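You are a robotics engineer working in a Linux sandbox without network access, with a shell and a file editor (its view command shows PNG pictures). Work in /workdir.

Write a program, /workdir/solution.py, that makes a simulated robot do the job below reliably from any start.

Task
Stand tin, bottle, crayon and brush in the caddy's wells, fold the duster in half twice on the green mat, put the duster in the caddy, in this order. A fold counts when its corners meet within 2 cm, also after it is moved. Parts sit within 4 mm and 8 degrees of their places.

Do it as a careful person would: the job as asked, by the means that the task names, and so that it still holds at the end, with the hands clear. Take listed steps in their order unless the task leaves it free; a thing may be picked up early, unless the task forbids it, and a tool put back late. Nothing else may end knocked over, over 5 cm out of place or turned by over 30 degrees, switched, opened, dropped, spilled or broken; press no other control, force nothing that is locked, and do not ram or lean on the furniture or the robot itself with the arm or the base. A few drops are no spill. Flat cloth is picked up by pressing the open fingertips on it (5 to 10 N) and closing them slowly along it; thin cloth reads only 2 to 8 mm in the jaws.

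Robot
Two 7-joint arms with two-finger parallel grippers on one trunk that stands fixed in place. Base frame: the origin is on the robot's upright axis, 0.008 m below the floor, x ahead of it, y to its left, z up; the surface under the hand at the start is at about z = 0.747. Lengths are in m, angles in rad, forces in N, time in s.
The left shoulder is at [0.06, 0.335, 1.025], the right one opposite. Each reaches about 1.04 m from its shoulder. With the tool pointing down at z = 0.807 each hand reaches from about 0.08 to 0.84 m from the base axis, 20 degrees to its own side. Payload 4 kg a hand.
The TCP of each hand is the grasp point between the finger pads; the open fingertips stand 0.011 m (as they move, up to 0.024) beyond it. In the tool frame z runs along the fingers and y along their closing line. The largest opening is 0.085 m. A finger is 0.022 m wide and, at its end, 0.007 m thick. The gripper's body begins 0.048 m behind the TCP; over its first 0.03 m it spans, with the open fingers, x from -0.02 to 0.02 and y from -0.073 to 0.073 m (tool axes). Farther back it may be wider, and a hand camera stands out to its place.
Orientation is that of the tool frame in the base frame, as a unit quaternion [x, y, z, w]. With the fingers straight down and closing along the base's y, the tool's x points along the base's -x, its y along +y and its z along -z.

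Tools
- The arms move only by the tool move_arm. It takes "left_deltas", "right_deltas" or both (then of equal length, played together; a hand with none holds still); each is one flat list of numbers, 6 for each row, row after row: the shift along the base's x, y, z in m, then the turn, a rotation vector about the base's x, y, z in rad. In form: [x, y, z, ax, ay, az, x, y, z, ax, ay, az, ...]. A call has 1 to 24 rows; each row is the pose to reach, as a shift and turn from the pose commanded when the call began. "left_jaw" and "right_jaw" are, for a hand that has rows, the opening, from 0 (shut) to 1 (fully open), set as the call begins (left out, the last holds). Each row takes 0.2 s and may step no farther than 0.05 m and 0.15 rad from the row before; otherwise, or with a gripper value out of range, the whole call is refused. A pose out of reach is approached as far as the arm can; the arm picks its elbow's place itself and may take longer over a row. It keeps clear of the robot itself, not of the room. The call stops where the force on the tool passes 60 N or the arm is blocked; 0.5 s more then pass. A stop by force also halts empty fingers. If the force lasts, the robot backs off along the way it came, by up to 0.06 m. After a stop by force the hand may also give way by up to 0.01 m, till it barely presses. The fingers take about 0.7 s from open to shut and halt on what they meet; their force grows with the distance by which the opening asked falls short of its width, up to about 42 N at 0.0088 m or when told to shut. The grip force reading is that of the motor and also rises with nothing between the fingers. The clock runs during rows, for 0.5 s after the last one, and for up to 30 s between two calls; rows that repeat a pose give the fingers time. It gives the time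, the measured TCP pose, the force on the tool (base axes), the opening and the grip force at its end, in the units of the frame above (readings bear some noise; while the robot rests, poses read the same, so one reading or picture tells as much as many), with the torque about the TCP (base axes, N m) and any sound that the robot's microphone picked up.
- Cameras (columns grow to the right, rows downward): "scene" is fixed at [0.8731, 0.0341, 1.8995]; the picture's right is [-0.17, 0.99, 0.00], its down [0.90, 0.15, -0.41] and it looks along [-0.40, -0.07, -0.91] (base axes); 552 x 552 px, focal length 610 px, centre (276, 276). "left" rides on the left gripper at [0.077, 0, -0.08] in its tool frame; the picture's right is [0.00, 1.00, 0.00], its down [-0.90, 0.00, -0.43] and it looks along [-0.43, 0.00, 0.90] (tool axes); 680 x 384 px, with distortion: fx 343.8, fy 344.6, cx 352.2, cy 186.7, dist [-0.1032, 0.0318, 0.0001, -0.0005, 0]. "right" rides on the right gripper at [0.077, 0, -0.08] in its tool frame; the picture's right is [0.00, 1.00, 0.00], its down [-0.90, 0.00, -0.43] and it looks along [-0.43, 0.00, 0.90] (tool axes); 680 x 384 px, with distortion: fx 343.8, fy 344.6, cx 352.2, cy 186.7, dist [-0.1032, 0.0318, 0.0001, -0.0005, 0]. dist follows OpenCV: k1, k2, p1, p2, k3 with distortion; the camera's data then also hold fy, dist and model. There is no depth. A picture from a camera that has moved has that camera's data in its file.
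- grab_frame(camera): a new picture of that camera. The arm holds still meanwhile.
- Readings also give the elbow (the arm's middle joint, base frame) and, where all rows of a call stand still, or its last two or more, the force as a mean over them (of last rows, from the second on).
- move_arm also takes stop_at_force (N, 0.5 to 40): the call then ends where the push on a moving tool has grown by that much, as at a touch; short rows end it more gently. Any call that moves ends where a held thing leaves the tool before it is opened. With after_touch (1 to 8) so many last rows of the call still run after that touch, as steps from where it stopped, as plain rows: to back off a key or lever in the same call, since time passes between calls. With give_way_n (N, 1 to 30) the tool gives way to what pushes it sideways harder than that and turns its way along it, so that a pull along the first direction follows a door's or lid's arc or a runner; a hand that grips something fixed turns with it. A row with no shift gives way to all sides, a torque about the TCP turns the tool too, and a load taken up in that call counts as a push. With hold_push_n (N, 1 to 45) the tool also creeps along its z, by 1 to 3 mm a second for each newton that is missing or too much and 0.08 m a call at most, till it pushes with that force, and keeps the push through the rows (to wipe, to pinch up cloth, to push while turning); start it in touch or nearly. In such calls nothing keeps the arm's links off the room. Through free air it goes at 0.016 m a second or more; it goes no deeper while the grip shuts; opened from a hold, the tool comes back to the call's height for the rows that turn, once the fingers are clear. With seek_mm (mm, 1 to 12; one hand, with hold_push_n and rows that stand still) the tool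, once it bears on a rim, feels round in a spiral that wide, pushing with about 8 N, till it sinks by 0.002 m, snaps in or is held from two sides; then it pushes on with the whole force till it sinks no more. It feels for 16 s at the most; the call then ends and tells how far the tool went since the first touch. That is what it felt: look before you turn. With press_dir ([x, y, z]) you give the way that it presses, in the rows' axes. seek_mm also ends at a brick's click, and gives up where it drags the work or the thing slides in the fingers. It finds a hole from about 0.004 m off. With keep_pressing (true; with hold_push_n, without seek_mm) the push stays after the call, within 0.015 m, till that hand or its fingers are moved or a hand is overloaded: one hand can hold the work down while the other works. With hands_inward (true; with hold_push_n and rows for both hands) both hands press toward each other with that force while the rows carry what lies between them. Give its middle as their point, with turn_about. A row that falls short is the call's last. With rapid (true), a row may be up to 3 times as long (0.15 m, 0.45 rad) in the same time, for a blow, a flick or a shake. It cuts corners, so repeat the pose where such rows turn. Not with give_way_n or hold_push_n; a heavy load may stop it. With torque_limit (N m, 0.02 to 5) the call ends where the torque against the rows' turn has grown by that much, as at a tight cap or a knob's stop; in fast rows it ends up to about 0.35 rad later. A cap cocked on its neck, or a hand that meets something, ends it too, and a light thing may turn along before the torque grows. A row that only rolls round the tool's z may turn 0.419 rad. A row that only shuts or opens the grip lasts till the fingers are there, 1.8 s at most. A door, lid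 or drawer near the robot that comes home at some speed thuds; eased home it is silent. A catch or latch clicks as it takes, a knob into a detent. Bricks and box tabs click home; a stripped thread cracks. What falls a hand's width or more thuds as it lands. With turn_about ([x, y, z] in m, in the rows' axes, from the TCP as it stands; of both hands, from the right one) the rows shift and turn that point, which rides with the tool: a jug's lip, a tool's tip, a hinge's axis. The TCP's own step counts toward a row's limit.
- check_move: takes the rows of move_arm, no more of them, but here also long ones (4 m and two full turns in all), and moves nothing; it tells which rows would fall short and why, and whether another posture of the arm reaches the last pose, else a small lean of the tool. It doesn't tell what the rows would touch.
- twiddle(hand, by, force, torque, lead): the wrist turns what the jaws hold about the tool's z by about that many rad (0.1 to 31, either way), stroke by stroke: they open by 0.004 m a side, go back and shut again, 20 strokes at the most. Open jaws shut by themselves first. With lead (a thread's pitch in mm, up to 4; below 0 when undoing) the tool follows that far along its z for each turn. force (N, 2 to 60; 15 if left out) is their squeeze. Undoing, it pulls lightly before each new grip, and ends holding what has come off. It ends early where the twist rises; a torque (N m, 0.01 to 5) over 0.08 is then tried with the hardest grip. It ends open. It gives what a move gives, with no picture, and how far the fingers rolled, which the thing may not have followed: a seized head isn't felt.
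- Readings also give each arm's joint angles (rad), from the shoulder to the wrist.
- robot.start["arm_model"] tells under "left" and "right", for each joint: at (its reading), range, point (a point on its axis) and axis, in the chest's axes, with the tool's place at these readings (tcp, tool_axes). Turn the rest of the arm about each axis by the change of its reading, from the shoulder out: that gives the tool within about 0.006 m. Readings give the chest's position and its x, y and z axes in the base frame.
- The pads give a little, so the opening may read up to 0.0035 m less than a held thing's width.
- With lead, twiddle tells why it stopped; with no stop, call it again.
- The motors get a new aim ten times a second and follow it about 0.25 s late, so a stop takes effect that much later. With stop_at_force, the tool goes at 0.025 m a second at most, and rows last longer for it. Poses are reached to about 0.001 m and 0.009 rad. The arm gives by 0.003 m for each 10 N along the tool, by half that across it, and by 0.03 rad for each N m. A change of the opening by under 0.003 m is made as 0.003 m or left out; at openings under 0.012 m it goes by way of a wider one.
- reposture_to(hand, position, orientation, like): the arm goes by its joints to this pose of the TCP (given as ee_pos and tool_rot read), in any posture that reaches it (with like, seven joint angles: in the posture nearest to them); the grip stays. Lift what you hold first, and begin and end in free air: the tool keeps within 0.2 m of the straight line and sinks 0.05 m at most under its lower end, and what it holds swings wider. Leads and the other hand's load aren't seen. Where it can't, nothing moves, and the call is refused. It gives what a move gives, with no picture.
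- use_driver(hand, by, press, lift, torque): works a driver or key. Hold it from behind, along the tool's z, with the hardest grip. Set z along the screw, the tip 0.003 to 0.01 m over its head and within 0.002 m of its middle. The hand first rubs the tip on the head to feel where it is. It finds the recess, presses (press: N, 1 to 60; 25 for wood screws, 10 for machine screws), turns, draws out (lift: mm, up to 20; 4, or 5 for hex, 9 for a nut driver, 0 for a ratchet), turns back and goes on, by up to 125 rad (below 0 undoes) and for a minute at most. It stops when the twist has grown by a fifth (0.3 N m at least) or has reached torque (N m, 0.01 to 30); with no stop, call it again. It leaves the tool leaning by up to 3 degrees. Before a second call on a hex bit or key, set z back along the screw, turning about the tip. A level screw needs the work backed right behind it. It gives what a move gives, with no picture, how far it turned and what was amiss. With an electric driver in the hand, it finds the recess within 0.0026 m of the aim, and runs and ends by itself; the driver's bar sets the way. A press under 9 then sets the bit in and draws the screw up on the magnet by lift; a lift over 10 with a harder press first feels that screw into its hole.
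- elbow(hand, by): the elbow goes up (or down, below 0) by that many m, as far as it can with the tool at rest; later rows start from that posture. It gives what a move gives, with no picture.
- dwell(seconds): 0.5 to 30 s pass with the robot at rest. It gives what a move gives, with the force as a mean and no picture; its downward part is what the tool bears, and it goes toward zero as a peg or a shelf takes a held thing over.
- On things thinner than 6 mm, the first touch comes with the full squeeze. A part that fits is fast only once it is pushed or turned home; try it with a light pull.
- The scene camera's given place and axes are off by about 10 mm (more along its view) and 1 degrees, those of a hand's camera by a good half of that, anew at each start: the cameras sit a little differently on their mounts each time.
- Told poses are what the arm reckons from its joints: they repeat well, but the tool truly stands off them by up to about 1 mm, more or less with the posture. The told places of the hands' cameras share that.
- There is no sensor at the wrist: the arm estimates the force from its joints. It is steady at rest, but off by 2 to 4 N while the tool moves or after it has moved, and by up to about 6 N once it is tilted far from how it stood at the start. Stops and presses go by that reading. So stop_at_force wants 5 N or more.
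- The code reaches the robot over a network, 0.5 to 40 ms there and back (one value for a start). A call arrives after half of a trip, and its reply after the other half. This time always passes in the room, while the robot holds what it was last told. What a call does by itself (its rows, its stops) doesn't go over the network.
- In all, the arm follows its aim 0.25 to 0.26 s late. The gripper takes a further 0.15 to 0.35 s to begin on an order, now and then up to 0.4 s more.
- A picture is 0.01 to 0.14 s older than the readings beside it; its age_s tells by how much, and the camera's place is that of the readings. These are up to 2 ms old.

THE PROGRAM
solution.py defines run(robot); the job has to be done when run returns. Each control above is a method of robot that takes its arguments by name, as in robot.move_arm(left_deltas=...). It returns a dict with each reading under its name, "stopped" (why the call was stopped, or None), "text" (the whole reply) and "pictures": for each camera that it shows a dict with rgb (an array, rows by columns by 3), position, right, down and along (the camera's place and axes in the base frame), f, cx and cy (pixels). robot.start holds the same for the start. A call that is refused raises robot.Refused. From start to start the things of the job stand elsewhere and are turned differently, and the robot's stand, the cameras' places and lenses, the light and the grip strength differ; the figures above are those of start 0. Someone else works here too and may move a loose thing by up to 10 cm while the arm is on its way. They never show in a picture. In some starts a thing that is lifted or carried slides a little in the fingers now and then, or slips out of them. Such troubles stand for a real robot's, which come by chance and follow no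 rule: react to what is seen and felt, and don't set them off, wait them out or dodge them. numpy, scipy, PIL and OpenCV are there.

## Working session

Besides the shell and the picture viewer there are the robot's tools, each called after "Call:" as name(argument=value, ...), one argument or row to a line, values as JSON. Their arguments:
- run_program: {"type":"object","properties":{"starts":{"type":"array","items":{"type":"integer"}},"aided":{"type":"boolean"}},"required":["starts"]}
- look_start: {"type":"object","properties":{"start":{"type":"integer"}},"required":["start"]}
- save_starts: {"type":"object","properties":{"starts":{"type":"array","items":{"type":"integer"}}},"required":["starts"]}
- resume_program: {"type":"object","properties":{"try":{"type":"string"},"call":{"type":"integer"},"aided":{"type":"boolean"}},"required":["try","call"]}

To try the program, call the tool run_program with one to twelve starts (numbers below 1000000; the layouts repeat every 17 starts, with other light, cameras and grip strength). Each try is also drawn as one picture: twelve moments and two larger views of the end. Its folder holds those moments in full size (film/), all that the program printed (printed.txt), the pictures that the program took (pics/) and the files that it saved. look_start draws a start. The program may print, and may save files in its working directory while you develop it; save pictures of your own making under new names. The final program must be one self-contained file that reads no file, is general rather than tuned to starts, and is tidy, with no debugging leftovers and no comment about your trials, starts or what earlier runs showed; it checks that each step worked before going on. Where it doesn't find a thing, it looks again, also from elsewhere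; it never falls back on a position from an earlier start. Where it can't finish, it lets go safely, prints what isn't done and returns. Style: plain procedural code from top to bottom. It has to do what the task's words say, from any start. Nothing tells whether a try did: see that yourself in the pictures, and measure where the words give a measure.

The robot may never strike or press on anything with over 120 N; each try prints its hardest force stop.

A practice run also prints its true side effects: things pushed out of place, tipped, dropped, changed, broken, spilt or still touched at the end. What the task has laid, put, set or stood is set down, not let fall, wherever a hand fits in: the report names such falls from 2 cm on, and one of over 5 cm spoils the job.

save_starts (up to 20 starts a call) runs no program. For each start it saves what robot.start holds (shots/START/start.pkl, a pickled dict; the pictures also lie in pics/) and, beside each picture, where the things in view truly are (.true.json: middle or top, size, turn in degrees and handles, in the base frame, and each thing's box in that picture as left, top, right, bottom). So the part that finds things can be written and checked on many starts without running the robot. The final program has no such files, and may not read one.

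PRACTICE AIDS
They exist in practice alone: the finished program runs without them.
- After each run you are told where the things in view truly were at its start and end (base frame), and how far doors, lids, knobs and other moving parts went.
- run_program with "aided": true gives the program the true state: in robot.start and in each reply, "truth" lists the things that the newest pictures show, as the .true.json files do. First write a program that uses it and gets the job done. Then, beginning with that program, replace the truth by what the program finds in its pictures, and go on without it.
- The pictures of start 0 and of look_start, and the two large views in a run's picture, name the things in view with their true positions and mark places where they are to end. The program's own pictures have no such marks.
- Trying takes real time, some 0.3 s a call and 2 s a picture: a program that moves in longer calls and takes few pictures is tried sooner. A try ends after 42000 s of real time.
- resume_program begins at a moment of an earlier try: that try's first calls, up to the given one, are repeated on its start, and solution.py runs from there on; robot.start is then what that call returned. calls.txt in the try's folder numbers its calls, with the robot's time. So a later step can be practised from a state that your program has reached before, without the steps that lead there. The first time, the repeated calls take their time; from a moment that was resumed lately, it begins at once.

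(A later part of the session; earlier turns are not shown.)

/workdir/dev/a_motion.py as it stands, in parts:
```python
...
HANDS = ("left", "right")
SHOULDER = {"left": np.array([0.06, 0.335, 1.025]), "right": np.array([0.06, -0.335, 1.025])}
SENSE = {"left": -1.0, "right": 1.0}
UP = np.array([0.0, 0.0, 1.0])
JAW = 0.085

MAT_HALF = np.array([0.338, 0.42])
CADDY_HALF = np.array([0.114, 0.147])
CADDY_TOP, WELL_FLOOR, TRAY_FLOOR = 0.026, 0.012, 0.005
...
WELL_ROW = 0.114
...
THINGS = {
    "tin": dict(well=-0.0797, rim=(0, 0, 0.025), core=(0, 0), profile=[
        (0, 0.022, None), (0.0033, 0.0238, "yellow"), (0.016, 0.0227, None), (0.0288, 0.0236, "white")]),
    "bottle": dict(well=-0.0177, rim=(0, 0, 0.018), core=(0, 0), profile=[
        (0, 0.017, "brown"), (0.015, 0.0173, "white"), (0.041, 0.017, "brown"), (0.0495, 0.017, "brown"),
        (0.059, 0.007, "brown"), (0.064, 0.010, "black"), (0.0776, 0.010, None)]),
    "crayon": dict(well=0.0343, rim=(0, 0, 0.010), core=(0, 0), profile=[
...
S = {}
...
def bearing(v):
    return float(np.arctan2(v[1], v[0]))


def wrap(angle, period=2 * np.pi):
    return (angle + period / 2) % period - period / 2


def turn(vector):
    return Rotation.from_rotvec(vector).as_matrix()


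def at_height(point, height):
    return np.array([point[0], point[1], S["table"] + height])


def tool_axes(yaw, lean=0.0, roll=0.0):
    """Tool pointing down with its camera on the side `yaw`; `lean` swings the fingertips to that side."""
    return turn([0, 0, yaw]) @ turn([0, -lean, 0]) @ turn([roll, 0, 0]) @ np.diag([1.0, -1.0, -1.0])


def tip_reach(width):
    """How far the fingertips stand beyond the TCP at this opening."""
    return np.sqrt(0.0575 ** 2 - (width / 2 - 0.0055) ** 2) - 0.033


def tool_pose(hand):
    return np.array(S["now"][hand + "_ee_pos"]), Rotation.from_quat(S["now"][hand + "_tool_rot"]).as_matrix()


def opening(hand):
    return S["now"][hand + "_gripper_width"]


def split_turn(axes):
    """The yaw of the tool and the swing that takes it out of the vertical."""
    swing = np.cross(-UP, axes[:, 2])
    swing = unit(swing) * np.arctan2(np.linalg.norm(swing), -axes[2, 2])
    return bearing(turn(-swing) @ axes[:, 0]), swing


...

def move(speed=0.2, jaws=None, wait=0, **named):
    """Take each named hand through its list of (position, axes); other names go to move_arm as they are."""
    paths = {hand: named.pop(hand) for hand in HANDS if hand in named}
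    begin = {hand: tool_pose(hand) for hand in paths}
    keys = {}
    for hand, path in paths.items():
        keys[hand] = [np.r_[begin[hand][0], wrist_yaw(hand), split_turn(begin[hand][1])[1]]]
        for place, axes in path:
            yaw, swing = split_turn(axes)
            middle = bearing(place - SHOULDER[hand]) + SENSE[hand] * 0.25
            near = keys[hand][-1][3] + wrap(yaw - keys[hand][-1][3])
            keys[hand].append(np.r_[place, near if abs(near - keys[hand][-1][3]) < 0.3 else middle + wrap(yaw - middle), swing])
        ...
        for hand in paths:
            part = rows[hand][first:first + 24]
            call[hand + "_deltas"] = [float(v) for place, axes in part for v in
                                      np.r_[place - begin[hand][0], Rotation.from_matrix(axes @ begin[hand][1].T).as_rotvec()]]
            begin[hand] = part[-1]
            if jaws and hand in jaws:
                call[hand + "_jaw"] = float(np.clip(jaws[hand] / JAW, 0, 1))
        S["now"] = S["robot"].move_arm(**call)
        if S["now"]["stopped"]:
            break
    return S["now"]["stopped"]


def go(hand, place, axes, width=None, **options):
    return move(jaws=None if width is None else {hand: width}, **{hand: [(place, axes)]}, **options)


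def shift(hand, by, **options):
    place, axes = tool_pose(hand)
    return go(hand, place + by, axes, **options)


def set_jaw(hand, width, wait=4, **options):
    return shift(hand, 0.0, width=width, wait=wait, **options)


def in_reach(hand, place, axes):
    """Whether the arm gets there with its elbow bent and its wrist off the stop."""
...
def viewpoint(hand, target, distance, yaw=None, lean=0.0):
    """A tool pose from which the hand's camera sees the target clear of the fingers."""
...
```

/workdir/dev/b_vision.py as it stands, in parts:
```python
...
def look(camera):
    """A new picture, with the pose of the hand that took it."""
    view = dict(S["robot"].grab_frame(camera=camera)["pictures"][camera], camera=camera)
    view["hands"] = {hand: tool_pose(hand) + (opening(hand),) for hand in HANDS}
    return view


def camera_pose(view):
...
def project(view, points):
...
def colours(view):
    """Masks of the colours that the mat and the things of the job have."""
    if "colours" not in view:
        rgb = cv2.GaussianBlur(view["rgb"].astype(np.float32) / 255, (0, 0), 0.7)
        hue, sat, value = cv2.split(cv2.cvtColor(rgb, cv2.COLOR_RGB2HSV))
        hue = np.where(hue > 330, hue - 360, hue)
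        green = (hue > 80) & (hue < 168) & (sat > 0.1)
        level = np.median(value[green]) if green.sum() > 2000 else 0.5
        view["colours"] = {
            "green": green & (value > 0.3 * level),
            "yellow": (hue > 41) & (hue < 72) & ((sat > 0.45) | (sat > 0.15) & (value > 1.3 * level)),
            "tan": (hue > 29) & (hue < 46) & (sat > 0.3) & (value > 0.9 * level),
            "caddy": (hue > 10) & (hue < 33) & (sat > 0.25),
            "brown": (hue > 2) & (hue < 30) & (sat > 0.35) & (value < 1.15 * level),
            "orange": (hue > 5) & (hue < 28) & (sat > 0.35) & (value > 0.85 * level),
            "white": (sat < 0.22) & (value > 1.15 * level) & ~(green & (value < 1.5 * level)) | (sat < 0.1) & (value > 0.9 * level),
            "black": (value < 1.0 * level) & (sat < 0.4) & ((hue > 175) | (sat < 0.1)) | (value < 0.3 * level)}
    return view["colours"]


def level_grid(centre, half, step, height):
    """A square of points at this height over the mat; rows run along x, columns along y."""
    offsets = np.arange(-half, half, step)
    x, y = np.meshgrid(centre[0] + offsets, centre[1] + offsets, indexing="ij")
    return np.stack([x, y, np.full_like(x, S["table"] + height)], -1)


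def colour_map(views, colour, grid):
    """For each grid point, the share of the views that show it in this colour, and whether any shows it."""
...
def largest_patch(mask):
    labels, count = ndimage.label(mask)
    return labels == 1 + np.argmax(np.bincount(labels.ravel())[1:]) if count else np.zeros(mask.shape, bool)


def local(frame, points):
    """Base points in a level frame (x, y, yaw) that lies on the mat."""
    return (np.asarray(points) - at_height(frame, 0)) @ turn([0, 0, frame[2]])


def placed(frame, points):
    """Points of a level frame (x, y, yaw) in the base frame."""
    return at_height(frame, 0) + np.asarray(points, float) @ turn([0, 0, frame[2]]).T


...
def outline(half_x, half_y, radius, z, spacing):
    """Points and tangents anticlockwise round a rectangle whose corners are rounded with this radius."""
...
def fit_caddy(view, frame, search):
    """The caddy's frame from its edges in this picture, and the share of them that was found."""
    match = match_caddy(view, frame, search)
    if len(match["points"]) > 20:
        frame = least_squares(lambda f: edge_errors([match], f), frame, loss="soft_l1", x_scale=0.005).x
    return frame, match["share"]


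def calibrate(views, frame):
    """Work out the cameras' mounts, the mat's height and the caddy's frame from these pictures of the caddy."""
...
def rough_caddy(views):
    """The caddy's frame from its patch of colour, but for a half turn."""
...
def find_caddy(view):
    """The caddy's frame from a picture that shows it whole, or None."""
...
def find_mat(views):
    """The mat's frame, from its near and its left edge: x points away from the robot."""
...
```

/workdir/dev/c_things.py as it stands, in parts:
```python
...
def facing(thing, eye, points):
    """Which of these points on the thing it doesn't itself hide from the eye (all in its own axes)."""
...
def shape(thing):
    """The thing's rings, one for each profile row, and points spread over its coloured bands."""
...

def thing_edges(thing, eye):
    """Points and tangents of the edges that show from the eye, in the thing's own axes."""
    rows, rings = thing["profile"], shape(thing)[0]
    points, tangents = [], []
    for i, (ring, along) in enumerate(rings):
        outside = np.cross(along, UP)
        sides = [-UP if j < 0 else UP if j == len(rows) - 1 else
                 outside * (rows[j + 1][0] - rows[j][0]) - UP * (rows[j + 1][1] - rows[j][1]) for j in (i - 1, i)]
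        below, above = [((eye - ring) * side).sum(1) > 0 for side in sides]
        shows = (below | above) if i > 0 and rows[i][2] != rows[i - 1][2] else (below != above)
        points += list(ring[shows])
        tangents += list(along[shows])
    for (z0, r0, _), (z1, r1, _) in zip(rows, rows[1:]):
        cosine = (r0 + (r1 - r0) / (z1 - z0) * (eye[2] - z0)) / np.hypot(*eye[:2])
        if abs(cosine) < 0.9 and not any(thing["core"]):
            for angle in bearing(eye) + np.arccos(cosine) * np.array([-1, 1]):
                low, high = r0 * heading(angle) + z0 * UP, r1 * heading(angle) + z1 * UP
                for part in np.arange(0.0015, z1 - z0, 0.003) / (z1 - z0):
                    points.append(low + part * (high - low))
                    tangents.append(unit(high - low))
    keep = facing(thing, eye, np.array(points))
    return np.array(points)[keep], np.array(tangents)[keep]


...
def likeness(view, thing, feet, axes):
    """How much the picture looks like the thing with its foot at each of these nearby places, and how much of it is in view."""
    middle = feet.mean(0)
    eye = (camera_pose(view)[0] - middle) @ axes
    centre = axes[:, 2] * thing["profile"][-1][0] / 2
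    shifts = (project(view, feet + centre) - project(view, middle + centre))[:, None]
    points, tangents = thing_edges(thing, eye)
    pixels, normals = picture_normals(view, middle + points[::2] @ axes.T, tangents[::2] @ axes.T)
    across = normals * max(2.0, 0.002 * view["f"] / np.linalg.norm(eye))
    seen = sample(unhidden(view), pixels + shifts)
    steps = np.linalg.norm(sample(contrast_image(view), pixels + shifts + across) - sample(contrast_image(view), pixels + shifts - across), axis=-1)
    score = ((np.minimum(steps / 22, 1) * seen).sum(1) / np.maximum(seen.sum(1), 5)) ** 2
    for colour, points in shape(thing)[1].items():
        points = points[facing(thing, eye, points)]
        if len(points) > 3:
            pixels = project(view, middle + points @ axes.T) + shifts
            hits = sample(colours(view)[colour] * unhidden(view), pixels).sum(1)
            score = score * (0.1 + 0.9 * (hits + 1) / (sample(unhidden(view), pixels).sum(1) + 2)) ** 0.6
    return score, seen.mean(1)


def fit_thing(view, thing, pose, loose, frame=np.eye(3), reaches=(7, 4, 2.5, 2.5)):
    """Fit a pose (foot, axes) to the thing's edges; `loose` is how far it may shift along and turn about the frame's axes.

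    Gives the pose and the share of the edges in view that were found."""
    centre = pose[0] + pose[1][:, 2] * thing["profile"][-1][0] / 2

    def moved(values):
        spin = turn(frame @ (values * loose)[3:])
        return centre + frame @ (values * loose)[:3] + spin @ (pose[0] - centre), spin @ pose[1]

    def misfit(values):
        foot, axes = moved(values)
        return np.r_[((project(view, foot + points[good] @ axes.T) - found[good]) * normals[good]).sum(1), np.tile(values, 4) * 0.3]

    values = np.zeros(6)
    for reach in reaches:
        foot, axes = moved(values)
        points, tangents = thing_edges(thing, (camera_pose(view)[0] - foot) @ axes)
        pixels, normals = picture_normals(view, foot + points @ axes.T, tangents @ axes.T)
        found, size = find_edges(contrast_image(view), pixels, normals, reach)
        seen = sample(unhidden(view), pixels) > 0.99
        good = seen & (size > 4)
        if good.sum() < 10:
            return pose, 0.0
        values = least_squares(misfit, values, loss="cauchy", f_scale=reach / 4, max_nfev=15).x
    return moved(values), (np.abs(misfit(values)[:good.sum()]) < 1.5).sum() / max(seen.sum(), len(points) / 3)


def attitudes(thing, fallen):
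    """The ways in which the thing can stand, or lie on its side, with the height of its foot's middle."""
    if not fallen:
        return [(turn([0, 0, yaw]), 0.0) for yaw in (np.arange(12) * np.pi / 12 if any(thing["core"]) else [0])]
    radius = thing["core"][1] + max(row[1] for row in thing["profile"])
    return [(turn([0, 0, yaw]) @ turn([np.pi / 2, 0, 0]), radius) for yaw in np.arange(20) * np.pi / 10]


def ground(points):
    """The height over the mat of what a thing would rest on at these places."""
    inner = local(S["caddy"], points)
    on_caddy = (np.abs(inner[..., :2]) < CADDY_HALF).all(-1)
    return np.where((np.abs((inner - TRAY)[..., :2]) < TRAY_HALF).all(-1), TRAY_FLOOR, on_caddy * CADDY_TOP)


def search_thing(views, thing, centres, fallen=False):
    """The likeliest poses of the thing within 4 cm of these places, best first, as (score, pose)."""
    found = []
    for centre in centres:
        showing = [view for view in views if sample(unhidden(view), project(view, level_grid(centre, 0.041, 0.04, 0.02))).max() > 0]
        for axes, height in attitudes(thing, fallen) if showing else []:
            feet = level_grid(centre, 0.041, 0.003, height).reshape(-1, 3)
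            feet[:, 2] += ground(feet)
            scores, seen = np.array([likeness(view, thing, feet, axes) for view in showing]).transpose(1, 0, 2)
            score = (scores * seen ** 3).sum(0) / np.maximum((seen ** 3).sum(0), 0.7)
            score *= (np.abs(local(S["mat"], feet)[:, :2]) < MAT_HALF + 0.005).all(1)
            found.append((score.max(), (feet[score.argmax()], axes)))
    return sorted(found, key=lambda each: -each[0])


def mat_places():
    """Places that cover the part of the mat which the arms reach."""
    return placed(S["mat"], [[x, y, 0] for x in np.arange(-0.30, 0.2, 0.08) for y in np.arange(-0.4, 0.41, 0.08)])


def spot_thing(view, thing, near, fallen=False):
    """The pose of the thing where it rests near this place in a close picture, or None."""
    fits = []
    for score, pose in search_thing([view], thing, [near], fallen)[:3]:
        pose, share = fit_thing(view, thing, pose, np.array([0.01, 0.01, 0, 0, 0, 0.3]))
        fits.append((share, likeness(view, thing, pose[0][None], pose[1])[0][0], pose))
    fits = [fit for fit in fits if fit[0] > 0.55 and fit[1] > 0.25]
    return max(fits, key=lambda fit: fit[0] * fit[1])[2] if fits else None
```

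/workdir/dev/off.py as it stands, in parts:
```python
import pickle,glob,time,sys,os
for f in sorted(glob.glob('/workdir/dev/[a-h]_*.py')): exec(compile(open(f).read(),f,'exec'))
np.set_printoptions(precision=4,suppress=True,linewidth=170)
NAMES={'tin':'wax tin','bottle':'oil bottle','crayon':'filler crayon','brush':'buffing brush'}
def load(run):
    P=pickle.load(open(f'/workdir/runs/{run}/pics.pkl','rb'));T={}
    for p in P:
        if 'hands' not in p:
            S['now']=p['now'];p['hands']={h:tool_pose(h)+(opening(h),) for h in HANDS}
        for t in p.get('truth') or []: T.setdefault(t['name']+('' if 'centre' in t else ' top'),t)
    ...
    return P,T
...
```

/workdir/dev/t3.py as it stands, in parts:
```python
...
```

```bash
cd /workdir; python3 - <<'E'
s=open('dev/b_vision.py').read()
s=s.replace('''"black": (value < 1.0 * level) & (sat < 0.4) & ((hue > 175) | (sat < 0.1)) | (value < 0.3 * level)}''','''"grey": (sat < 0.35) & ~green,
            "black": (value < 0.9 * level) & (sat < 0.42) & ~green | (value < 0.35 * level)}''')
s=s.replace('(hue > 2) & (hue < 30) & (sat > 0.35) & (value < 1.15 * level)','(hue > 2) & (hue < 36) & (sat > 0.3) & (value < 1.2 * level)')
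open('dev/b_vision.py','w').write(s)
s=open('dev/c_things.py').read()
s=s.replace('''    for colour, points in shape(thing)[1].items():
        points = points[facing(thing, eye, points)]
        if len(points) > 3:
            pixels = project(view, middle + points @ axes.T) + shifts
''','''    rim = project(view, middle + points @ axes.T)
    for colour, points in shape(thing)[1].items():
        pixels = project(view, middle + points @ axes.T)
        pixels = pixels[facing(thing, eye, points) & (np.linalg.norm(pixels[:, None] - rim, axis=-1).min(1) > 1.6)]
        if len(pixels) > 2:
            pixels = pixels + shifts
''')
s=s.replace("shows = (below | above) if i > 0 and rows[i][2] != rows[i - 1][2] else (below != above)","shows = (below | above) if i > 0 and rows[i][2] != rows[i - 1][2] else (below != above)")
s=s.replace('''    if not fallen:
        return [(turn([0, 0, yaw]), 0.0) for yaw in (np.arange(12) * np.pi / 12 if any(thing["core"]) else [0])]
    radius = thing["core"][1] + max(row[1] for row in thing["profile"])
    return [(turn([0, 0, yaw]) @ turn([np.pi / 2, 0, 0]), radius) for yaw in np.arange(20) * np.pi / 10]
''','''    upright = [turn([0, 0, yaw]) for yaw in (np.arange(10) * np.pi / 10 if any(thing["core"]) else [0])]
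    lying = [turn([0, 0, yaw]) @ turn([np.pi / 2, 0, 0]) for yaw in np.arange(20) * np.pi / 10]
    choices = lying + [axes @ turn([np.pi, 0, 0]) for axes in upright if thing["profile"][-1][0] < 0.04] if fallen else upright
    return [(axes, -body(thing, (np.zeros(3), axes))[:, 2].min()) for axes in choices]
''').replace("stand, or lie on its side, with","stand, or else rest after a fall, with")
s=s.replace('''def thing_edges(''','''def body(thing, pose):
    """Points all over the thing in this pose (foot, axes)."""
    return pose[0] + np.vstack([ring[::3] for ring, _ in shape(thing)[0]]) @ pose[1].T


def middle_of(thing, pose):
    return pose[0] + pose[1][:, 2] * thing["profile"][-1][0] / 2


def thing_edges(''')
s=s.replace('''    centre = pose[0] + pose[1][:, 2] * thing["profile"][-1][0] / 2

    def moved''','''    centre = middle_of(thing, pose)

    def moved''')
s=s.replace('''            feet = level_grid(centre, 0.041, 0.003, height).reshape(-1, 3)
            feet[:, 2] += ground(feet)
''','''            middles = level_grid(centre, 0.041, 0.0035, height).reshape(-1, 3)
            feet = middles + ground(middles)[:, None] * UP - middle_of(thing, (0, axes)) * [1, 1, 0]
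''')
open('dev/c_things.py','w').write(s)
s=open('dev/a_motion.py').read()
s=s.replace('(0.0776, 0.010, None)','(0.0776, 0.010, "grey")')
s=s.replace('''        if S["now"]["stopped"]:
            break
    return S["now"]["stopped"]
''','''        pressing = "hold_push_n" in named
        if S["now"]["stopped"] or not (pressing or all(is_at(hand, *begin[hand]) for hand in paths)):
            return False
    return True
''')
s=s.replace('''def move(speed''','''def is_at(hand, place, axes):
    now, held = tool_pose(hand)
    return np.linalg.norm(now - place) < 0.008 and np.abs(held - axes).max() < 0.05


def move(speed''').replace('''other names go to move_arm as they are."""''','''other names go to move_arm as they are.

    Tells whether the hands got there."""''')
open('dev/a_motion.py','w').write(s)
E
python3 dev/t3.py | cut -c1-70 | sort -k2,2 -s | paste - - 
```

```text
0 bottle true 0.43 false 0.10 t 1.2 close 0.46 q 0.96 [0.8 0.7] []	4 bottle true 0.54 false 0.16 t 1.1 close 0.27 q 0.98 [-0.1  0. ] []
7 bottle true 0.45 false 0.06 t 1.1 close 0.42 q 0.98 [-0.4 -0.6] []	11 bottle true 0.00 false 0.06 t 1.1 close 0.40 q 0.96 [-0.4  0.1] []
12 bottle true 0.63 false 0.14 t 1.2 close 0.40 q 0.99 [-0.7  0.2] ['c	14 bottle true 0.45 false 0.06 t 1.2 close 0.32 q 0.96 [-0.2 -0.8] []
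0 brush true 0.78 false 0.60 t 5.6 close 0.60 q 1.00 [0.7 1.2] []	4 brush true 0.62 false 0.62 t 4.9 close 0.43 q 0.82 [-0.3  0.2] []
7 brush true 0.66 false 0.23 t 5.2 close 0.53 q 0.97 [ 0.7 -0.2] []	11 brush true 0.84 false 0.61 t 4.9 close 0.67 q 0.95 [0.5 0.2] []
12 brush true 0.87 false 0.27 t 5.8 close 0.83 q 0.98 [0.  0.2] []	14 brush true 0.88 false 0.56 t 6.2 close 0.47 q 0.98 [-0.3 -0.1] []
0 crayon true 0.85 false 0.54 t 0.7 close 0.87 q 0.99 [0.5 1.2] []	4 crayon true 0.81 false 0.66 t 0.6 close 0.83 q 1.00 [-0.3  0. ] []
7 crayon true 0.74 false 0.38 t 0.6 close 0.78 q 0.99 [-0.7 -0.3] []	11 crayon true 0.82 false 0.30 t 0.6 close 0.71 q 0.97 [-0.8  1.5] []
12 crayon true 0.88 false 0.49 t 0.7 close 0.89 q 0.97 [-0.2  0. ] []	14 crayon true 0.62 false 0.32 t 0.7 close 0.63 q 0.55 [-0.3 -0. ] []
0 tin true 0.74 false 0.17 t 0.9 close 0.60 q 0.95 [1.  0.4] []	4 tin true 0.69 false 0.25 t 0.8 close 0.40 q 0.93 [-0.1 -0.1] []
7 tin true 0.86 false 0.12 t 0.8 close 0.51 q 0.97 [ 0.2 -0.2] []	11 tin true 0.91 false 0.13 t 0.8 close 0.77 q 0.98 [0.1 1. ] []
12 tin true 0.90 false 0.19 t 0.8 close 0.36 q 0.96 [-0.3 -0.3] []	14 tin true 0.84 false 0.13 t 0.9 close 0.45 q 0.96 [ 0.1 -0.5] []
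```

```bash
cd /workdir; python3 - <<'E'
s=open('dev/c_things.py').read()
s=s[:s.index('def spot_thing')]+'''def rate_thing(view, thing, pose):
    """The pose fitted where the thing rests, and how well it then agrees with the picture (0 to 1)."""
    pose, share = fit_thing(view, thing, pose, np.array([0.01, 0.01, 0, 0, 0, 0.3]))
    return share ** 3 * likeness(view, thing, pose[0][None], pose[1])[0][0] ** 0.5, pose


def spot_thing(view, thing, near, fallen=False):
    """The pose of the thing where it rests near this place in a close picture, or None."""
    fits = [rate_thing(view, thing, pose) for _, pose in search_thing([view], thing, [near], fallen)[:4]]
    rating, pose = max(fits, key=lambda fit: fit[0], default=(0, None))
    print('   spot', round(rating, 2), fallen, None if pose is None else pose[0].round(4))  # DBG
    return pose if rating > 0.28 else None


def likely_places(views, thing, fallen):
    """Where on the mat the thing seems to be in these pictures, likeliest first."""
    rated = [max((rate_thing(view, thing, pose) for view in views), key=lambda fit: fit[0]) + (score,)
             for score, pose in search_thing(views, thing, mat_places(), fallen)[:10] if score > 0.05]
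    poses = []
    for _, pose, _ in sorted(rated, key=lambda each: -each[0] * each[2] ** 0.5):
        if all(np.linalg.norm(middle_of(thing, pose) - middle_of(thing, other)) > 0.03 for other in poses):
            poses.append(pose)
    return poses[:3]
'''
open('dev/c_things.py','w').write(s)
s=open('dev/b_vision.py').read()
s=s.replace('''    view = dict(S["robot"].grab_frame(camera=camera)["pictures"][camera], camera=camera)
''','''    reply = S["robot"].grab_frame(camera=camera)
    view = dict(reply["pictures"][camera], camera=camera)
''').replace('''for hand in HANDS}
    return view
''','''for hand in HANDS}
    keep(view, reply)  # DBG
    return view
''')
open('dev/b_vision.py','w').write(s)
s=open('dev/a_motion.py').read()
s=s.replace('''for hand in paths)):
            return False''','''for hand in paths)):
            [say('  !stop' if S["now"]["stopped"] else '  !short %s' % begin[hand][0].round(3), hand) for hand in paths if not S["now"]["stopped"] or 'as was asked' not in S["now"]["stopped"]]  # DBG
            return False''')
s+='''

def travel(hand, place, axes, width=None):
    """Take an empty hand to a pose by a way over all that stands on the mat."""
    now, held = tool_pose(hand)
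    clear = S["table"] + 0.135
    if now[2] < clear - 0.005:
        go(hand, at_height(now, 0.135), held)
    over = np.array([place[0], place[1], max(place[2], clear)])
    if not go(hand, over, axes, width, speed=0.24, wait=1) and not S["now"]["stopped"]:
        try:
            S["now"] = S["robot"].reposture_to(hand=hand, position=(over + 0.04 * UP).tolist(),
                                               orientation=Rotation.from_matrix(axes).as_quat().tolist())
        except S["robot"].Refused:
            return False
    return is_at(hand, place, axes) or go(hand, place, axes, wait=1)


def settle(hand, place, axes):
    """Bring the hand to a pose close by as exactly as it reads."""
    for _ in range(3):
        go(hand, place, axes, speed=0.08, wait=2)
        if np.linalg.norm((tool_pose(hand)[0] - place)[:2]) < 0.0004:
            break


def park(hand):
    """Put a hand out of the other's way."""
    place, axes = at_height([0.30, -0.56 * SENSE[hand]], 0.32), tool_axes(0.0)
    if not is_at(hand, place, axes):
        travel(hand, place, axes, JAW)


def other_hand(hand):
    return HANDS[hand == "left"]
'''
open('dev/a_motion.py','w').write(s)
E
cat > dev/d_stand.py <<'E'


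# ---------------------------------------------------------------- getting to know the bench

def look_from(hand, target, distance, aside=0.0, lean=0.0):
    """A picture of the target, with the camera turned `aside` from the arm's own direction."""
    travel(hand, *viewpoint(hand, target, distance, bearing(target - SHOULDER[hand]) + aside, lean), JAW)
    return look(hand)


def survey(hand, round_=0):
    """Pictures from high up that together show the mat; each round looks from other places."""
    park(other_hand(hand))
    places = placed(S["mat"], [[-0.14 + 0.07 * (round_ % 2), y, 0] for y in (0.15, -0.12)])
    return [look_from(hand, place, 0.46, S["mat"][2] - bearing(place - SHOULDER[hand]) + 0.4 * round_, 0.3) for place in places]


def locate_caddy(views):
    """Find the caddy in these pictures or in new ones, and then in one from right above it."""
    for round_ in range(3):
        rough = rough_caddy(views)
        for _ in range(2):
            if rough is not None:
                view = look_from("right", at_height(rough, CADDY_TOP), 0.38, 0.5 * round_, 0.3)
                frame = find_caddy(view)
                if frame is not None:
                    S["caddy"] = frame
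                    return view
                rough = rough_caddy([view])
        views = survey("right", round_)
    raise RuntimeError("the caddy was not found")


def learn_bench():
    """Find mat, caddy and things, and work out how the cameras sit on the hands."""
    move(jaws={hand: JAW for hand in HANDS}, wait=2,
         **{hand: [(np.array([0.56, -0.23 * SENSE[hand], 1.16]), tool_axes(0, 0.45))] for hand in HANDS})
    overview = [look(hand) for hand in HANDS]
    S["mat"] = find_mat(overview)
    if S["mat"] is None:
        S["mat"] = find_mat(overview + [look("scene")])
    if S["mat"] is None:
        raise RuntimeError("the green mat was not found")
    for round_ in range(3):
        park("left")
        views = [locate_caddy(overview)]
        views += [look_from("right", placed(S["caddy"], [0, y, CADDY_TOP]), 0.25, aside + 0.2 * round_)
                  for y, aside in ((0.09, -1.6), (-0.03, -0.2), (0.09, 1.1), (0.05, 2.3))]
        park("right")
        views += [look_from("left", at_height(S["caddy"], CADDY_TOP), 0.33, aside + 0.2 * round_) for aside in (1.3, 0, -1.6)]
        frame = calibrate(views, S["caddy"])
        if frame is not None:
            break
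        S["mount"] = {camera: np.zeros(6) for camera in S["mount"]}
        S["table"] = TABLE_GUESS
    else:
        raise RuntimeError("the cameras could not be checked against the caddy")
    S["caddy"] = frame
    S["mat"] = find_mat(overview)
    print('cal', S["caddy"].round(4), round(S["table"], 4), S["mat"].round(3), tr('caddy'))  # DBG
    views = overview + survey("right")
    for name, thing in THINGS.items():
        S["poses"][name] = next(iter(likely_places(views[1:], thing, False)), None)
    note_duster(views)


def note_duster(views):
    """Remember where the duster lies, so that the fingers keep off it."""
    grid = level_grid(S["mat"], 0.55, 0.004, 0.008)
    on_mat = (np.abs(local(S["mat"], grid)[..., :2]) < MAT_HALF).all(-1)
    patch = largest_patch(ndimage.binary_opening((colour_map(views, "yellow", grid)[0] > 0.7) & on_mat, np.ones((2, 2))))
    heights = np.minimum(ndimage.distance_transform_edt(patch) * 0.006, 0.05)
    S["heap"] = (grid + heights[..., None] * UP)[::2, ::2][patch[::2, ::2]]


# ---------------------------------------------------------------- standing the things in their wells

def well_place(name, height):
    return placed(S["caddy"], [THINGS[name]["well"], WELL_ROW, height])


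def obstacles(name):
    """Points on the other things, the caddy's rim and the duster."""
    points = [body(THINGS[other], pose) for other, pose in S["poses"].items() if other != name and pose is not None]
    return np.vstack(points + [placed(S["caddy"], outline(*CADDY_HALF, 0, z, 0.008)[0]) for z in (0.01, CADDY_TOP - 0.002)] + [S["heap"]])


def clearance(place, axes, width, points):
    """How far the gripper and its camera stay from these points."""
    tip, inner = tip_reach(width), width / 2
    own = (points - place) @ axes
    own[:, 1] = np.abs(own[:, 1])
    boxes = np.array([[[-0.011, inner - 0.008, tip - 0.016], [0.011, inner + 0.010, tip]],
                      [[-0.012, inner - 0.008, tip - 0.036], [0.012, inner + 0.018, tip - 0.016]],
                      [[-0.02, 0.0, -0.08], [0.02, max(inner + 0.034, 0.062), tip - 0.05]],
                      [[-0.02, inner, tip - 0.05], [0.02, inner + 0.034, tip - 0.036]],
                      [[-0.047, 0.0, -0.3], [0.047, 0.064, -0.07]],
                      [[0.04, 0.0, -0.18], [0.11, 0.04, -0.068]]])[:, :, None]
    return np.linalg.norm(np.maximum(np.maximum(boxes[:, 0] - own, own - boxes[:, 1]), 0), axis=-1).min()


def grips(thing, pose, lean):
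    """The tool poses with this lean that hold the thing by two opposite sides, as (place, axes, width)."""
    top, radius = thing["profile"][-1][0], max(row[1] for row in thing["profile"])
    upright = abs(pose[1][2, 2]) > 0.7
    if any(thing["core"]):
        yaws = bearing(pose[1][:, 0]) + np.pi / 2 * np.array([0, 1, 2, 3] if upright else [1, 3])
    else:
        yaws = np.arange(24) * np.pi / 12 if upright else bearing(pose[1][:, 2]) + np.array([0, np.pi])
    for yaw in yaws:
        axes = tool_axes(yaw, lean)
        width = 2 * (radius + np.abs(axes[:, 1] @ pose[1])[:2] @ thing["core"])
        dip = 0.011 * abs(np.sin(lean))
        if top > 0.04:
            spot, beyond = pose[0] + 0.039 * pose[1][:, 2], 0.010
        else:
            spot, beyond = pose[0] + (top - 0.008 + dip * upright) * pose[1][:, 2], 0.0045
        lowest = body(thing, pose)[:, 2].min() + 0.0015
        spot[2] += max(0, lowest - (spot[2] - beyond * np.cos(lean) - dip))
        yield spot + (beyond - tip_reach(width)) * axes[:, 2], axes, width


def merit(hand, place, axes, width, points):
    """How good a tool pose is for taking or leaving a thing; below 0 it can't be used."""
    if not (in_reach(hand, place, axes) and in_reach(hand, place + 0.09 * UP, axes)):
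        return -1.0
    room = min(clearance(place - back * axes[:, 2], axes, width, points) for back in (0, 0.02, 0.05))
    twist = abs(wrap(split_turn(axes)[0] - bearing(place - SHOULDER[hand])))
    return 1 + min(room, 0.012) / 0.004 - 0.03 * twist ** 2 - 0.6 * (twist > 2.4)


def plan_carry(hand, name, pose, goal, tips=(0.0,), yaws=np.arange(24) * np.pi / 12):
    """The best way to take the thing and leave its lowest middle at the goal, tipped by one of `tips`.

    Gives (merit, tool pose that takes it, width, tool pose that leaves it), or None."""
    thing, points, best = THINGS[name], obstacles(name), None
    for tip in tips:
        for lean in ((0, 0.15, 0.3, 0.45, 0.6) if tip == 0 else (-0.4, -0.55)):
            for place, axes, width in grips(thing, pose, lean):
                taking = merit(hand, place, axes, width + 0.02, points) - abs(lean)
                tipped = turn(tip * axes[:, 1])
                if taking < 0 or best and taking + 4 < best[0] or tip and (tipped @ pose[1])[2, 2] < pose[1][2, 2] + 0.9:
                    continue
                for yaw in yaws:
                    spin = turn([0, 0, yaw - bearing((tipped @ pose[1])[:, 0])]) @ tipped
                    hanging = (body(thing, pose) - place) @ spin.T
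                    end = goal - np.r_[(spin @ (middle_of(thing, pose) - place))[:2], hanging[:, 2].min()]
                    leaving = merit(hand, end, spin @ axes, width + 0.012, points[points[:, 2] > goal[2] + 0.014])
                    if leaving > 0 and (best is None or taking + leaving > best[0]):
                        best = (taking + leaving, (place, axes), width, (end, spin @ axes))
    return best


def free_places(name, near):
    """Places on the mat in both hands' reach with room round them, the nearest first."""
    places = level_grid([0.48, 0.0], 0.2, 0.04, 0).reshape(-1, 3)
    places = places[(np.abs(local(S["mat"], places)[:, :2]) < MAT_HALF - 0.06).all(1) & (ground(places) == 0)]
    room = np.linalg.norm((places[:, None] - obstacles(name))[..., :2], axis=-1).min(1)
    return places[np.argsort(0.1 * np.linalg.norm(places - near, axis=1) - np.minimum(room, 0.10))]


def plan_step(name, pose):
    """The next carry that brings the thing nearer to standing in its well, as (hand, plan, whether it ends in the well)."""
    thing = THINGS[name]
    if pose[1][2, 2] > 0.7:
        yaws = S["caddy"][2] + np.pi / 2 + (np.array([0, np.pi]) if any(thing["core"]) else np.arange(24) * np.pi / 12)
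        for hand in HANDS[::-1]:
            plan = plan_carry(hand, name, pose, well_place(name, WELL_FLOOR), yaws=yaws)
            if plan:
                return hand, plan, True
    goals = free_places(name, pose[0])[:2]
    for tip in (np.pi / 2, 0.0):
        yaws = np.arange(24) * np.pi / 12 if tip else np.arange(-2, 3) * 0.25 - np.pi / 2
        plans = [(hand, plan_carry(hand, name, pose, goal, (tip,), yaws), False) for hand in HANDS for goal in goals]
        if any(each[1] for each in plans):
            return max((each for each in plans if each[1]), key=lambda each: each[1][0])
    raise RuntimeError(f"the {name} is out of reach")


def look_at_thing(name, near, aside=-1.1):
    hand = "right" if np.linalg.norm((near - SHOULDER["right"])[:2]) < 0.85 else "left"
    park(other_hand(hand))
    return look_from(hand, at_height(near, 0.03), 0.22, aside)


def locate_thing(name):
    """The thing's pose from a close look; where it is not as last seen, search the whole mat for it."""
    thing, last = THINGS[name], S["poses"][name]
    if last is not None:
        view = look_at_thing(name, middle_of(thing, last))
        pose = spot_thing(view, thing, middle_of(thing, last)) or spot_thing(view, thing, middle_of(thing, last), True)
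        if pose:
            return pose
    for round_ in range(3):
        views = survey(HANDS[round_ != 1], round_)
        note_duster(views)
        for fallen in (False, True):
            for guess in likely_places(views, thing, fallen):
                near = middle_of(thing, guess)
                view = look_at_thing(name, near, (-1.1, 1.1, 0.0)[round_])
                pose = spot_thing(view, thing, near) or spot_thing(view, thing, near, True)
                if pose:
                    return pose
    raise RuntimeError(f"the {name} was not found")


def take_thing(hand, name, grip, width):
    """Close the fingers on the thing, unless it is no longer where it was seen."""
    thing, (place, axes) = THINGS[name], grip
    clear = body(thing, S["poses"][name])[:, 2].max() + 0.04 - place[2]
    if not travel(hand, place - clear / -axes[2, 2] * axes[:, 2], axes, width + 0.02):
        return False
    for final in (False, True):
        rating, pose = rate_thing(look(hand), thing, S["poses"][name])
        off = pose[0] - S["poses"][name][0]
        print('   take', round(rating, 2), (off * 1000).round(1), (1000 * (middle_of(thing, pose) - tr(name, 'centre'))).round(1))  # DBG
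        if rating < 0.15 or np.linalg.norm(off) > 0.005:
            return False
        S["poses"][name], place = pose, place + off
        if not final and not go(hand, place, axes, speed=0.025, stop_at_force=10, wait=1):
            return False
    set_jaw(hand, width - 0.007)
    return abs(opening(hand) - width) < 0.004


def in_hand(hand, held):
    """The pose of a thing that lies at `held` in the tool's frame."""
    place, axes = tool_pose(hand)
    return place + axes @ held[0], axes @ held[1]


def in_tool(hand, pose):
    place, axes = tool_pose(hand)
    return (pose[0] - place) @ axes, axes.T @ pose[1]


def seen_in_hand(view, hand, thing, held):
    """Where the thing shows in the fingers, which let it slide along them and turn between them; None if it doesn't."""
    pose, axes = in_hand(hand, held), tool_pose(hand)[1]
    loose = np.array([0.004, 0.0005, 0.004, 0.005, 0.06, 0.02])
    fits = [fit_thing(view, thing, pose, loose, axes)]
    if fits[0][1] < 0.8:
        slides = np.array([[x, 0, z] for x in np.arange(-0.014, 0.015, 0.002) for z in np.arange(-0.008, 0.019, 0.002)]) @ axes.T
        for angle in np.arange(-0.48, 0.5, 0.12):
            spin, middle = turn(angle * axes[:, 1]), middle_of(thing, pose)
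            feet = middle + spin @ (pose[0] - middle) + slides
            guess = feet[likeness(view, thing, feet, spin @ pose[1])[0].argmax()], spin @ pose[1]
            fits.append(fit_thing(view, thing, guess, loose, axes))
    pose, share = max(fits, key=lambda fit: fit[1] + 0.05 * (fit is fits[0]))
    print('   in hand', round(share, 2), len(fits), (1000 * (in_tool(hand, pose)[0] - held[0])).round(1), np.degrees(Rotation.from_matrix(in_tool(hand, pose)[1] @ held[1].T).as_rotvec()).round(1))  # DBG
    return in_tool(hand, pose) if share > 0.5 else None


def lower_thing(hand, held, height):
    """Lower the held thing till it bears, and give the height of its foot then."""
    shift(hand, (S["table"] + height - 0.004 - in_hand(hand, held)[0][2]) * UP, speed=0.012, stop_at_force=6)
    return in_hand(hand, held)[0][2] - S["table"]


def insert_thing(hand, name, held, width, first_sight):
    """Line the held thing up with its well and lower it in. Tells whether it went down to the well's floor."""
    thing = THINGS[name]
    for attempt in range(4):
        view = look(hand)
        frame, share = fit_caddy(view, S["caddy"], 8)
        print('   caddy', round(share, 2), (1000 * (frame - S["caddy"])).round(1))  # DBG
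        sight = seen_in_hand(view, hand, thing, held)
        if share < 0.4 or abs(opening(hand) - width) > 0.004:
            return False
        S["caddy"] = frame
        if sight and (first_sight is None or np.linalg.norm(body(thing, sight) - body(thing, first_sight), axis=1).max() > 0.0012):
            held = first_sight = sight
        foot, axes = in_hand(hand, held)
        print('   held err', (1000 * (middle_of(thing, (foot, axes)) - tr(name, 'centre'))).round(1), 'tilt', np.degrees(np.arccos(min(1, axes[2, 2]))).round(1), tr(name, 'tilt'))  # DBG
        spin = turn(np.cross(axes[:, 2], UP))
        if any(thing["core"]):
            spin = turn([0, 0, wrap(frame[2] + np.pi / 2 - bearing((spin @ axes)[:, 0]), np.pi)]) @ spin
        axes = spin @ tool_pose(hand)[1]
        settle(hand, well_place(name, CADDY_TOP + 0.003) - axes @ held[0], axes)
        height = lower_thing(hand, held, WELL_FLOOR)
        print('   lowered', round(height, 4))  # DBG
        if height > WELL_FLOOR + 0.005 and attempt > 0:
            shift(hand, 0.0, wait=5, hold_push_n=6, seek_mm=3 + attempt, press_dir=[0, 0, -1])
            height = in_hand(hand, held)[0][2] - S["table"]
            say('   seek %.4f' % height, hand)  # DBG
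        if height < WELL_FLOOR + 0.005:
            return True
        shift(hand, (CADDY_TOP + 0.006 - height) * UP, speed=0.05, wait=1)
    return False


def carry_thing(hand, name, held, end, above):
    """Carry the held thing to `above` over the tool pose `end`, no higher than what is in the way asks for."""
    begin, points = tool_pose(hand), obstacles(name)
    way = np.linspace(begin[0], end[0], 30)
    near = points[np.linalg.norm((points[:, None] - way)[..., :2], axis=-1).min(1) < 0.055]
    hanging = -min((body(THINGS[name], held) @ axes.T)[:, 2].min() for axes in (begin[1], end[1]))
    height = max(near[:, 2].max(initial=S["table"]) + 0.018 + hanging, begin[0][2] + 0.02, end[0][2] + above + 0.008)
    height = max(height, points[np.linalg.norm((points[:, None] - way)[..., :2], axis=-1).min(1) < 0.13][:, 2].max(initial=0) - 0.015)
    legs = [(np.r_[begin[0][:2], height], begin[1]), (np.r_[end[0][:2], height], end[1])]
    return move(speed=0.12, wait=1, **{hand: legs})


def let_go(hand, width):
    """Open the fingers a little and draw them back."""
    set_jaw(hand, width + 0.012, wait=3)
    shift(hand, -0.055 * tool_pose(hand)[1][:, 2] + 0.01 * UP, speed=0.1)


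def check_caddy(target):
    """A close picture of this place on the caddy (in its own frame), which is looked for anew if it has moved."""
    park("left")
    for _ in range(3):
        view = look_from("right", placed(S["caddy"], target), 0.26, -0.6)
        frame, share = fit_caddy(view, S["caddy"], 14)
        if share > 0.55:
            S["caddy"] = frame
            return view
        locate_caddy([view])
    raise RuntimeError("the caddy was lost from sight")


def is_seated(view, name):
    """Whether the picture shows the thing standing on the floor of its well."""
    thing, home = THINGS[name], (well_place(name, WELL_FLOOR), turn([0, 0, S["caddy"][2] + np.pi / 2]))
    pose, share = fit_thing(view, thing, home, np.array([0.001, 0.001, 0.003, 0.02, 0.02, 0.02]), reaches=(4, 2.5, 2.5))
    score = likeness(view, thing, pose[0][None], pose[1])[0][0]
    print('   seated?', name, round(share, 2), round(score, 2), (1000 * (pose[0] - home[0])).round(1), tr(name))  # DBG
    seated = share > 0.6 and score > 0.15 and np.linalg.norm(pose[0] - home[0]) < 0.004 and pose[1][2, 2] > np.cos(0.14)
    if seated:
        S["poses"][name] = pose
    return seated


def stand_thing(name):
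    """Stand one thing in its well; one that has fallen is first stood up on the mat."""
    thing = THINGS[name]
    for _ in range(10):
        pose = S["poses"][name] = locate_thing(name)
        hand, (_, grip, width, end), to_well = plan_step(name, pose)
        print(name, S["now"]["time"], hand, to_well, 'merit', round(_, 2), 'lean', np.linalg.norm(split_turn(grip[1])[1]).round(2), 'yaws', round(split_turn(grip[1])[0], 2), round(split_turn(end[1])[0], 2))  # DBG
        park(other_hand(hand))
        if not take_thing(hand, name, grip, width):
            let_go(hand, width + 0.008)
            continue
        grip, held = tool_pose(hand), in_tool(hand, S["poses"][name])
        held = (held[0] - middle_of(thing, held) * [0, 1, 0], held[1])
        sight = seen_in_hand(look(hand), hand, thing, held)
        arrived = carry_thing(hand, name, held, end, CADDY_TOP - WELL_FLOOR + 0.01)
        done = arrived and to_well and insert_thing(hand, name, held, width, sight)
        if not done and opening(hand) > width - 0.005:
            if to_well or not arrived:
                spare = free_places(name, grip[0])[0] - np.r_[middle_of(thing, pose)[:2], body(thing, pose)[:, 2].min()]
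                end = (grip[0] + spare, grip[1])
                carry_thing(hand, name, held, end, 0.015)
            go(hand, end[0] + 0.02 * UP, end[1], speed=0.08)
            shift(hand, -0.026 * UP, speed=0.012, stop_at_force=6)
        S["poses"][name] = in_hand(hand, held)
        let_go(hand, width)
        if to_well and is_seated(check_caddy([thing["well"] / 2, WELL_ROW - 0.02, CADDY_TOP]), name):
            return
    raise RuntimeError(f"the {name} would not go into its well")
E
cat > dev/x_dbg.py <<'E'


import pickle, time, sys
PICS = []
NAMES = {'tin': 'wax tin', 'bottle': 'oil bottle', 'crayon': 'filler crayon', 'brush': 'buffing brush'}
np.set_printoptions(suppress=True, linewidth=200)
def keep(view, reply):
    f = sys._getframe(2); tags = []
    while f is not None and len(tags) < 3: tags.append(f.f_code.co_name); f = f.f_back
    PICS.append(dict(view, truth=reply.get('truth'), tag='<'.join(tags), t=S['now']['time'], S={k: (dict(v) if isinstance(v, dict) else v) for k, v in S.items() if k not in ('robot', 'now', 'truth')}))
    for t in reply.get('truth') or []:
        S.setdefault('truth', {})[t['name'] + ('' if 'centre' in t else ' top')] = t
def tr(name, key=None):
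    t = S.get('truth', {}).get(NAMES.get(name, name))
    if t is None: return np.nan if key else ''
    return np.array(t[key]) if key else ' '.join(str(t[k]) for k in ('centre', 'yaw', 'tilt', 'own_corners', 'lies_open') if k in t)
def save():
    pickle.dump(PICS, open('pics.pkl', 'wb'))
def say(tag, h):
    n = S['now']
    extra = [l for l in n['text'].split('\n') if not l.startswith(('left_', 'right_', 'time', 'chest', 'left joints', 'right joints'))]
    print(tag, n['time'], h, n[h + '_ee_pos'], 'F', n[h + '_ft_force'], 'w', n[h + '_gripper_width'], 'gf', n[h + '_gripper_force'], 'q', np.round(n[h + '_joint angles'], 1).tolist(), [e[:150] for e in extra] or '')
_print = print
LOG = open('log.txt', 'w')
def print(*a):
    _print('%3d' % len(PICS), *a, file=LOG, flush=True)
E
cat > dev/z_run.py <<'E'


def run(robot):
    S.clear()
    S.update(robot=robot, now=robot.start, table=TABLE_GUESS, poses={},
             mount={camera: np.zeros(6) for camera in HANDS + ("scene",)})
    try:
        learn_bench()
        for name in THINGS:
            stand_thing(name)
        park("right"); look("scene")
    except RuntimeError as e:
        print('FAILED', e); _print('FAILED', e)
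    finally:
        save()
E
sed -i 's/^MAT_HALF = /TABLE_GUESS = 0.745\nMAT_HALF = /' dev/a_motion.py
cat > dev/mk.sh <<'E'
#!/bin/bash
cd /workdir; cat dev/[a-h]_*.py dev/x_dbg.py ${1:-dev/z_run.py} > solution.py; python3 -m py_compile solution.py; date
E
chmod +x dev/mk.sh; dev/mk.sh
cat >> dev/off.py <<'E'
def tr(*a): return np.nan
E
```

```text
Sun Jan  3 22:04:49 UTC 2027
```

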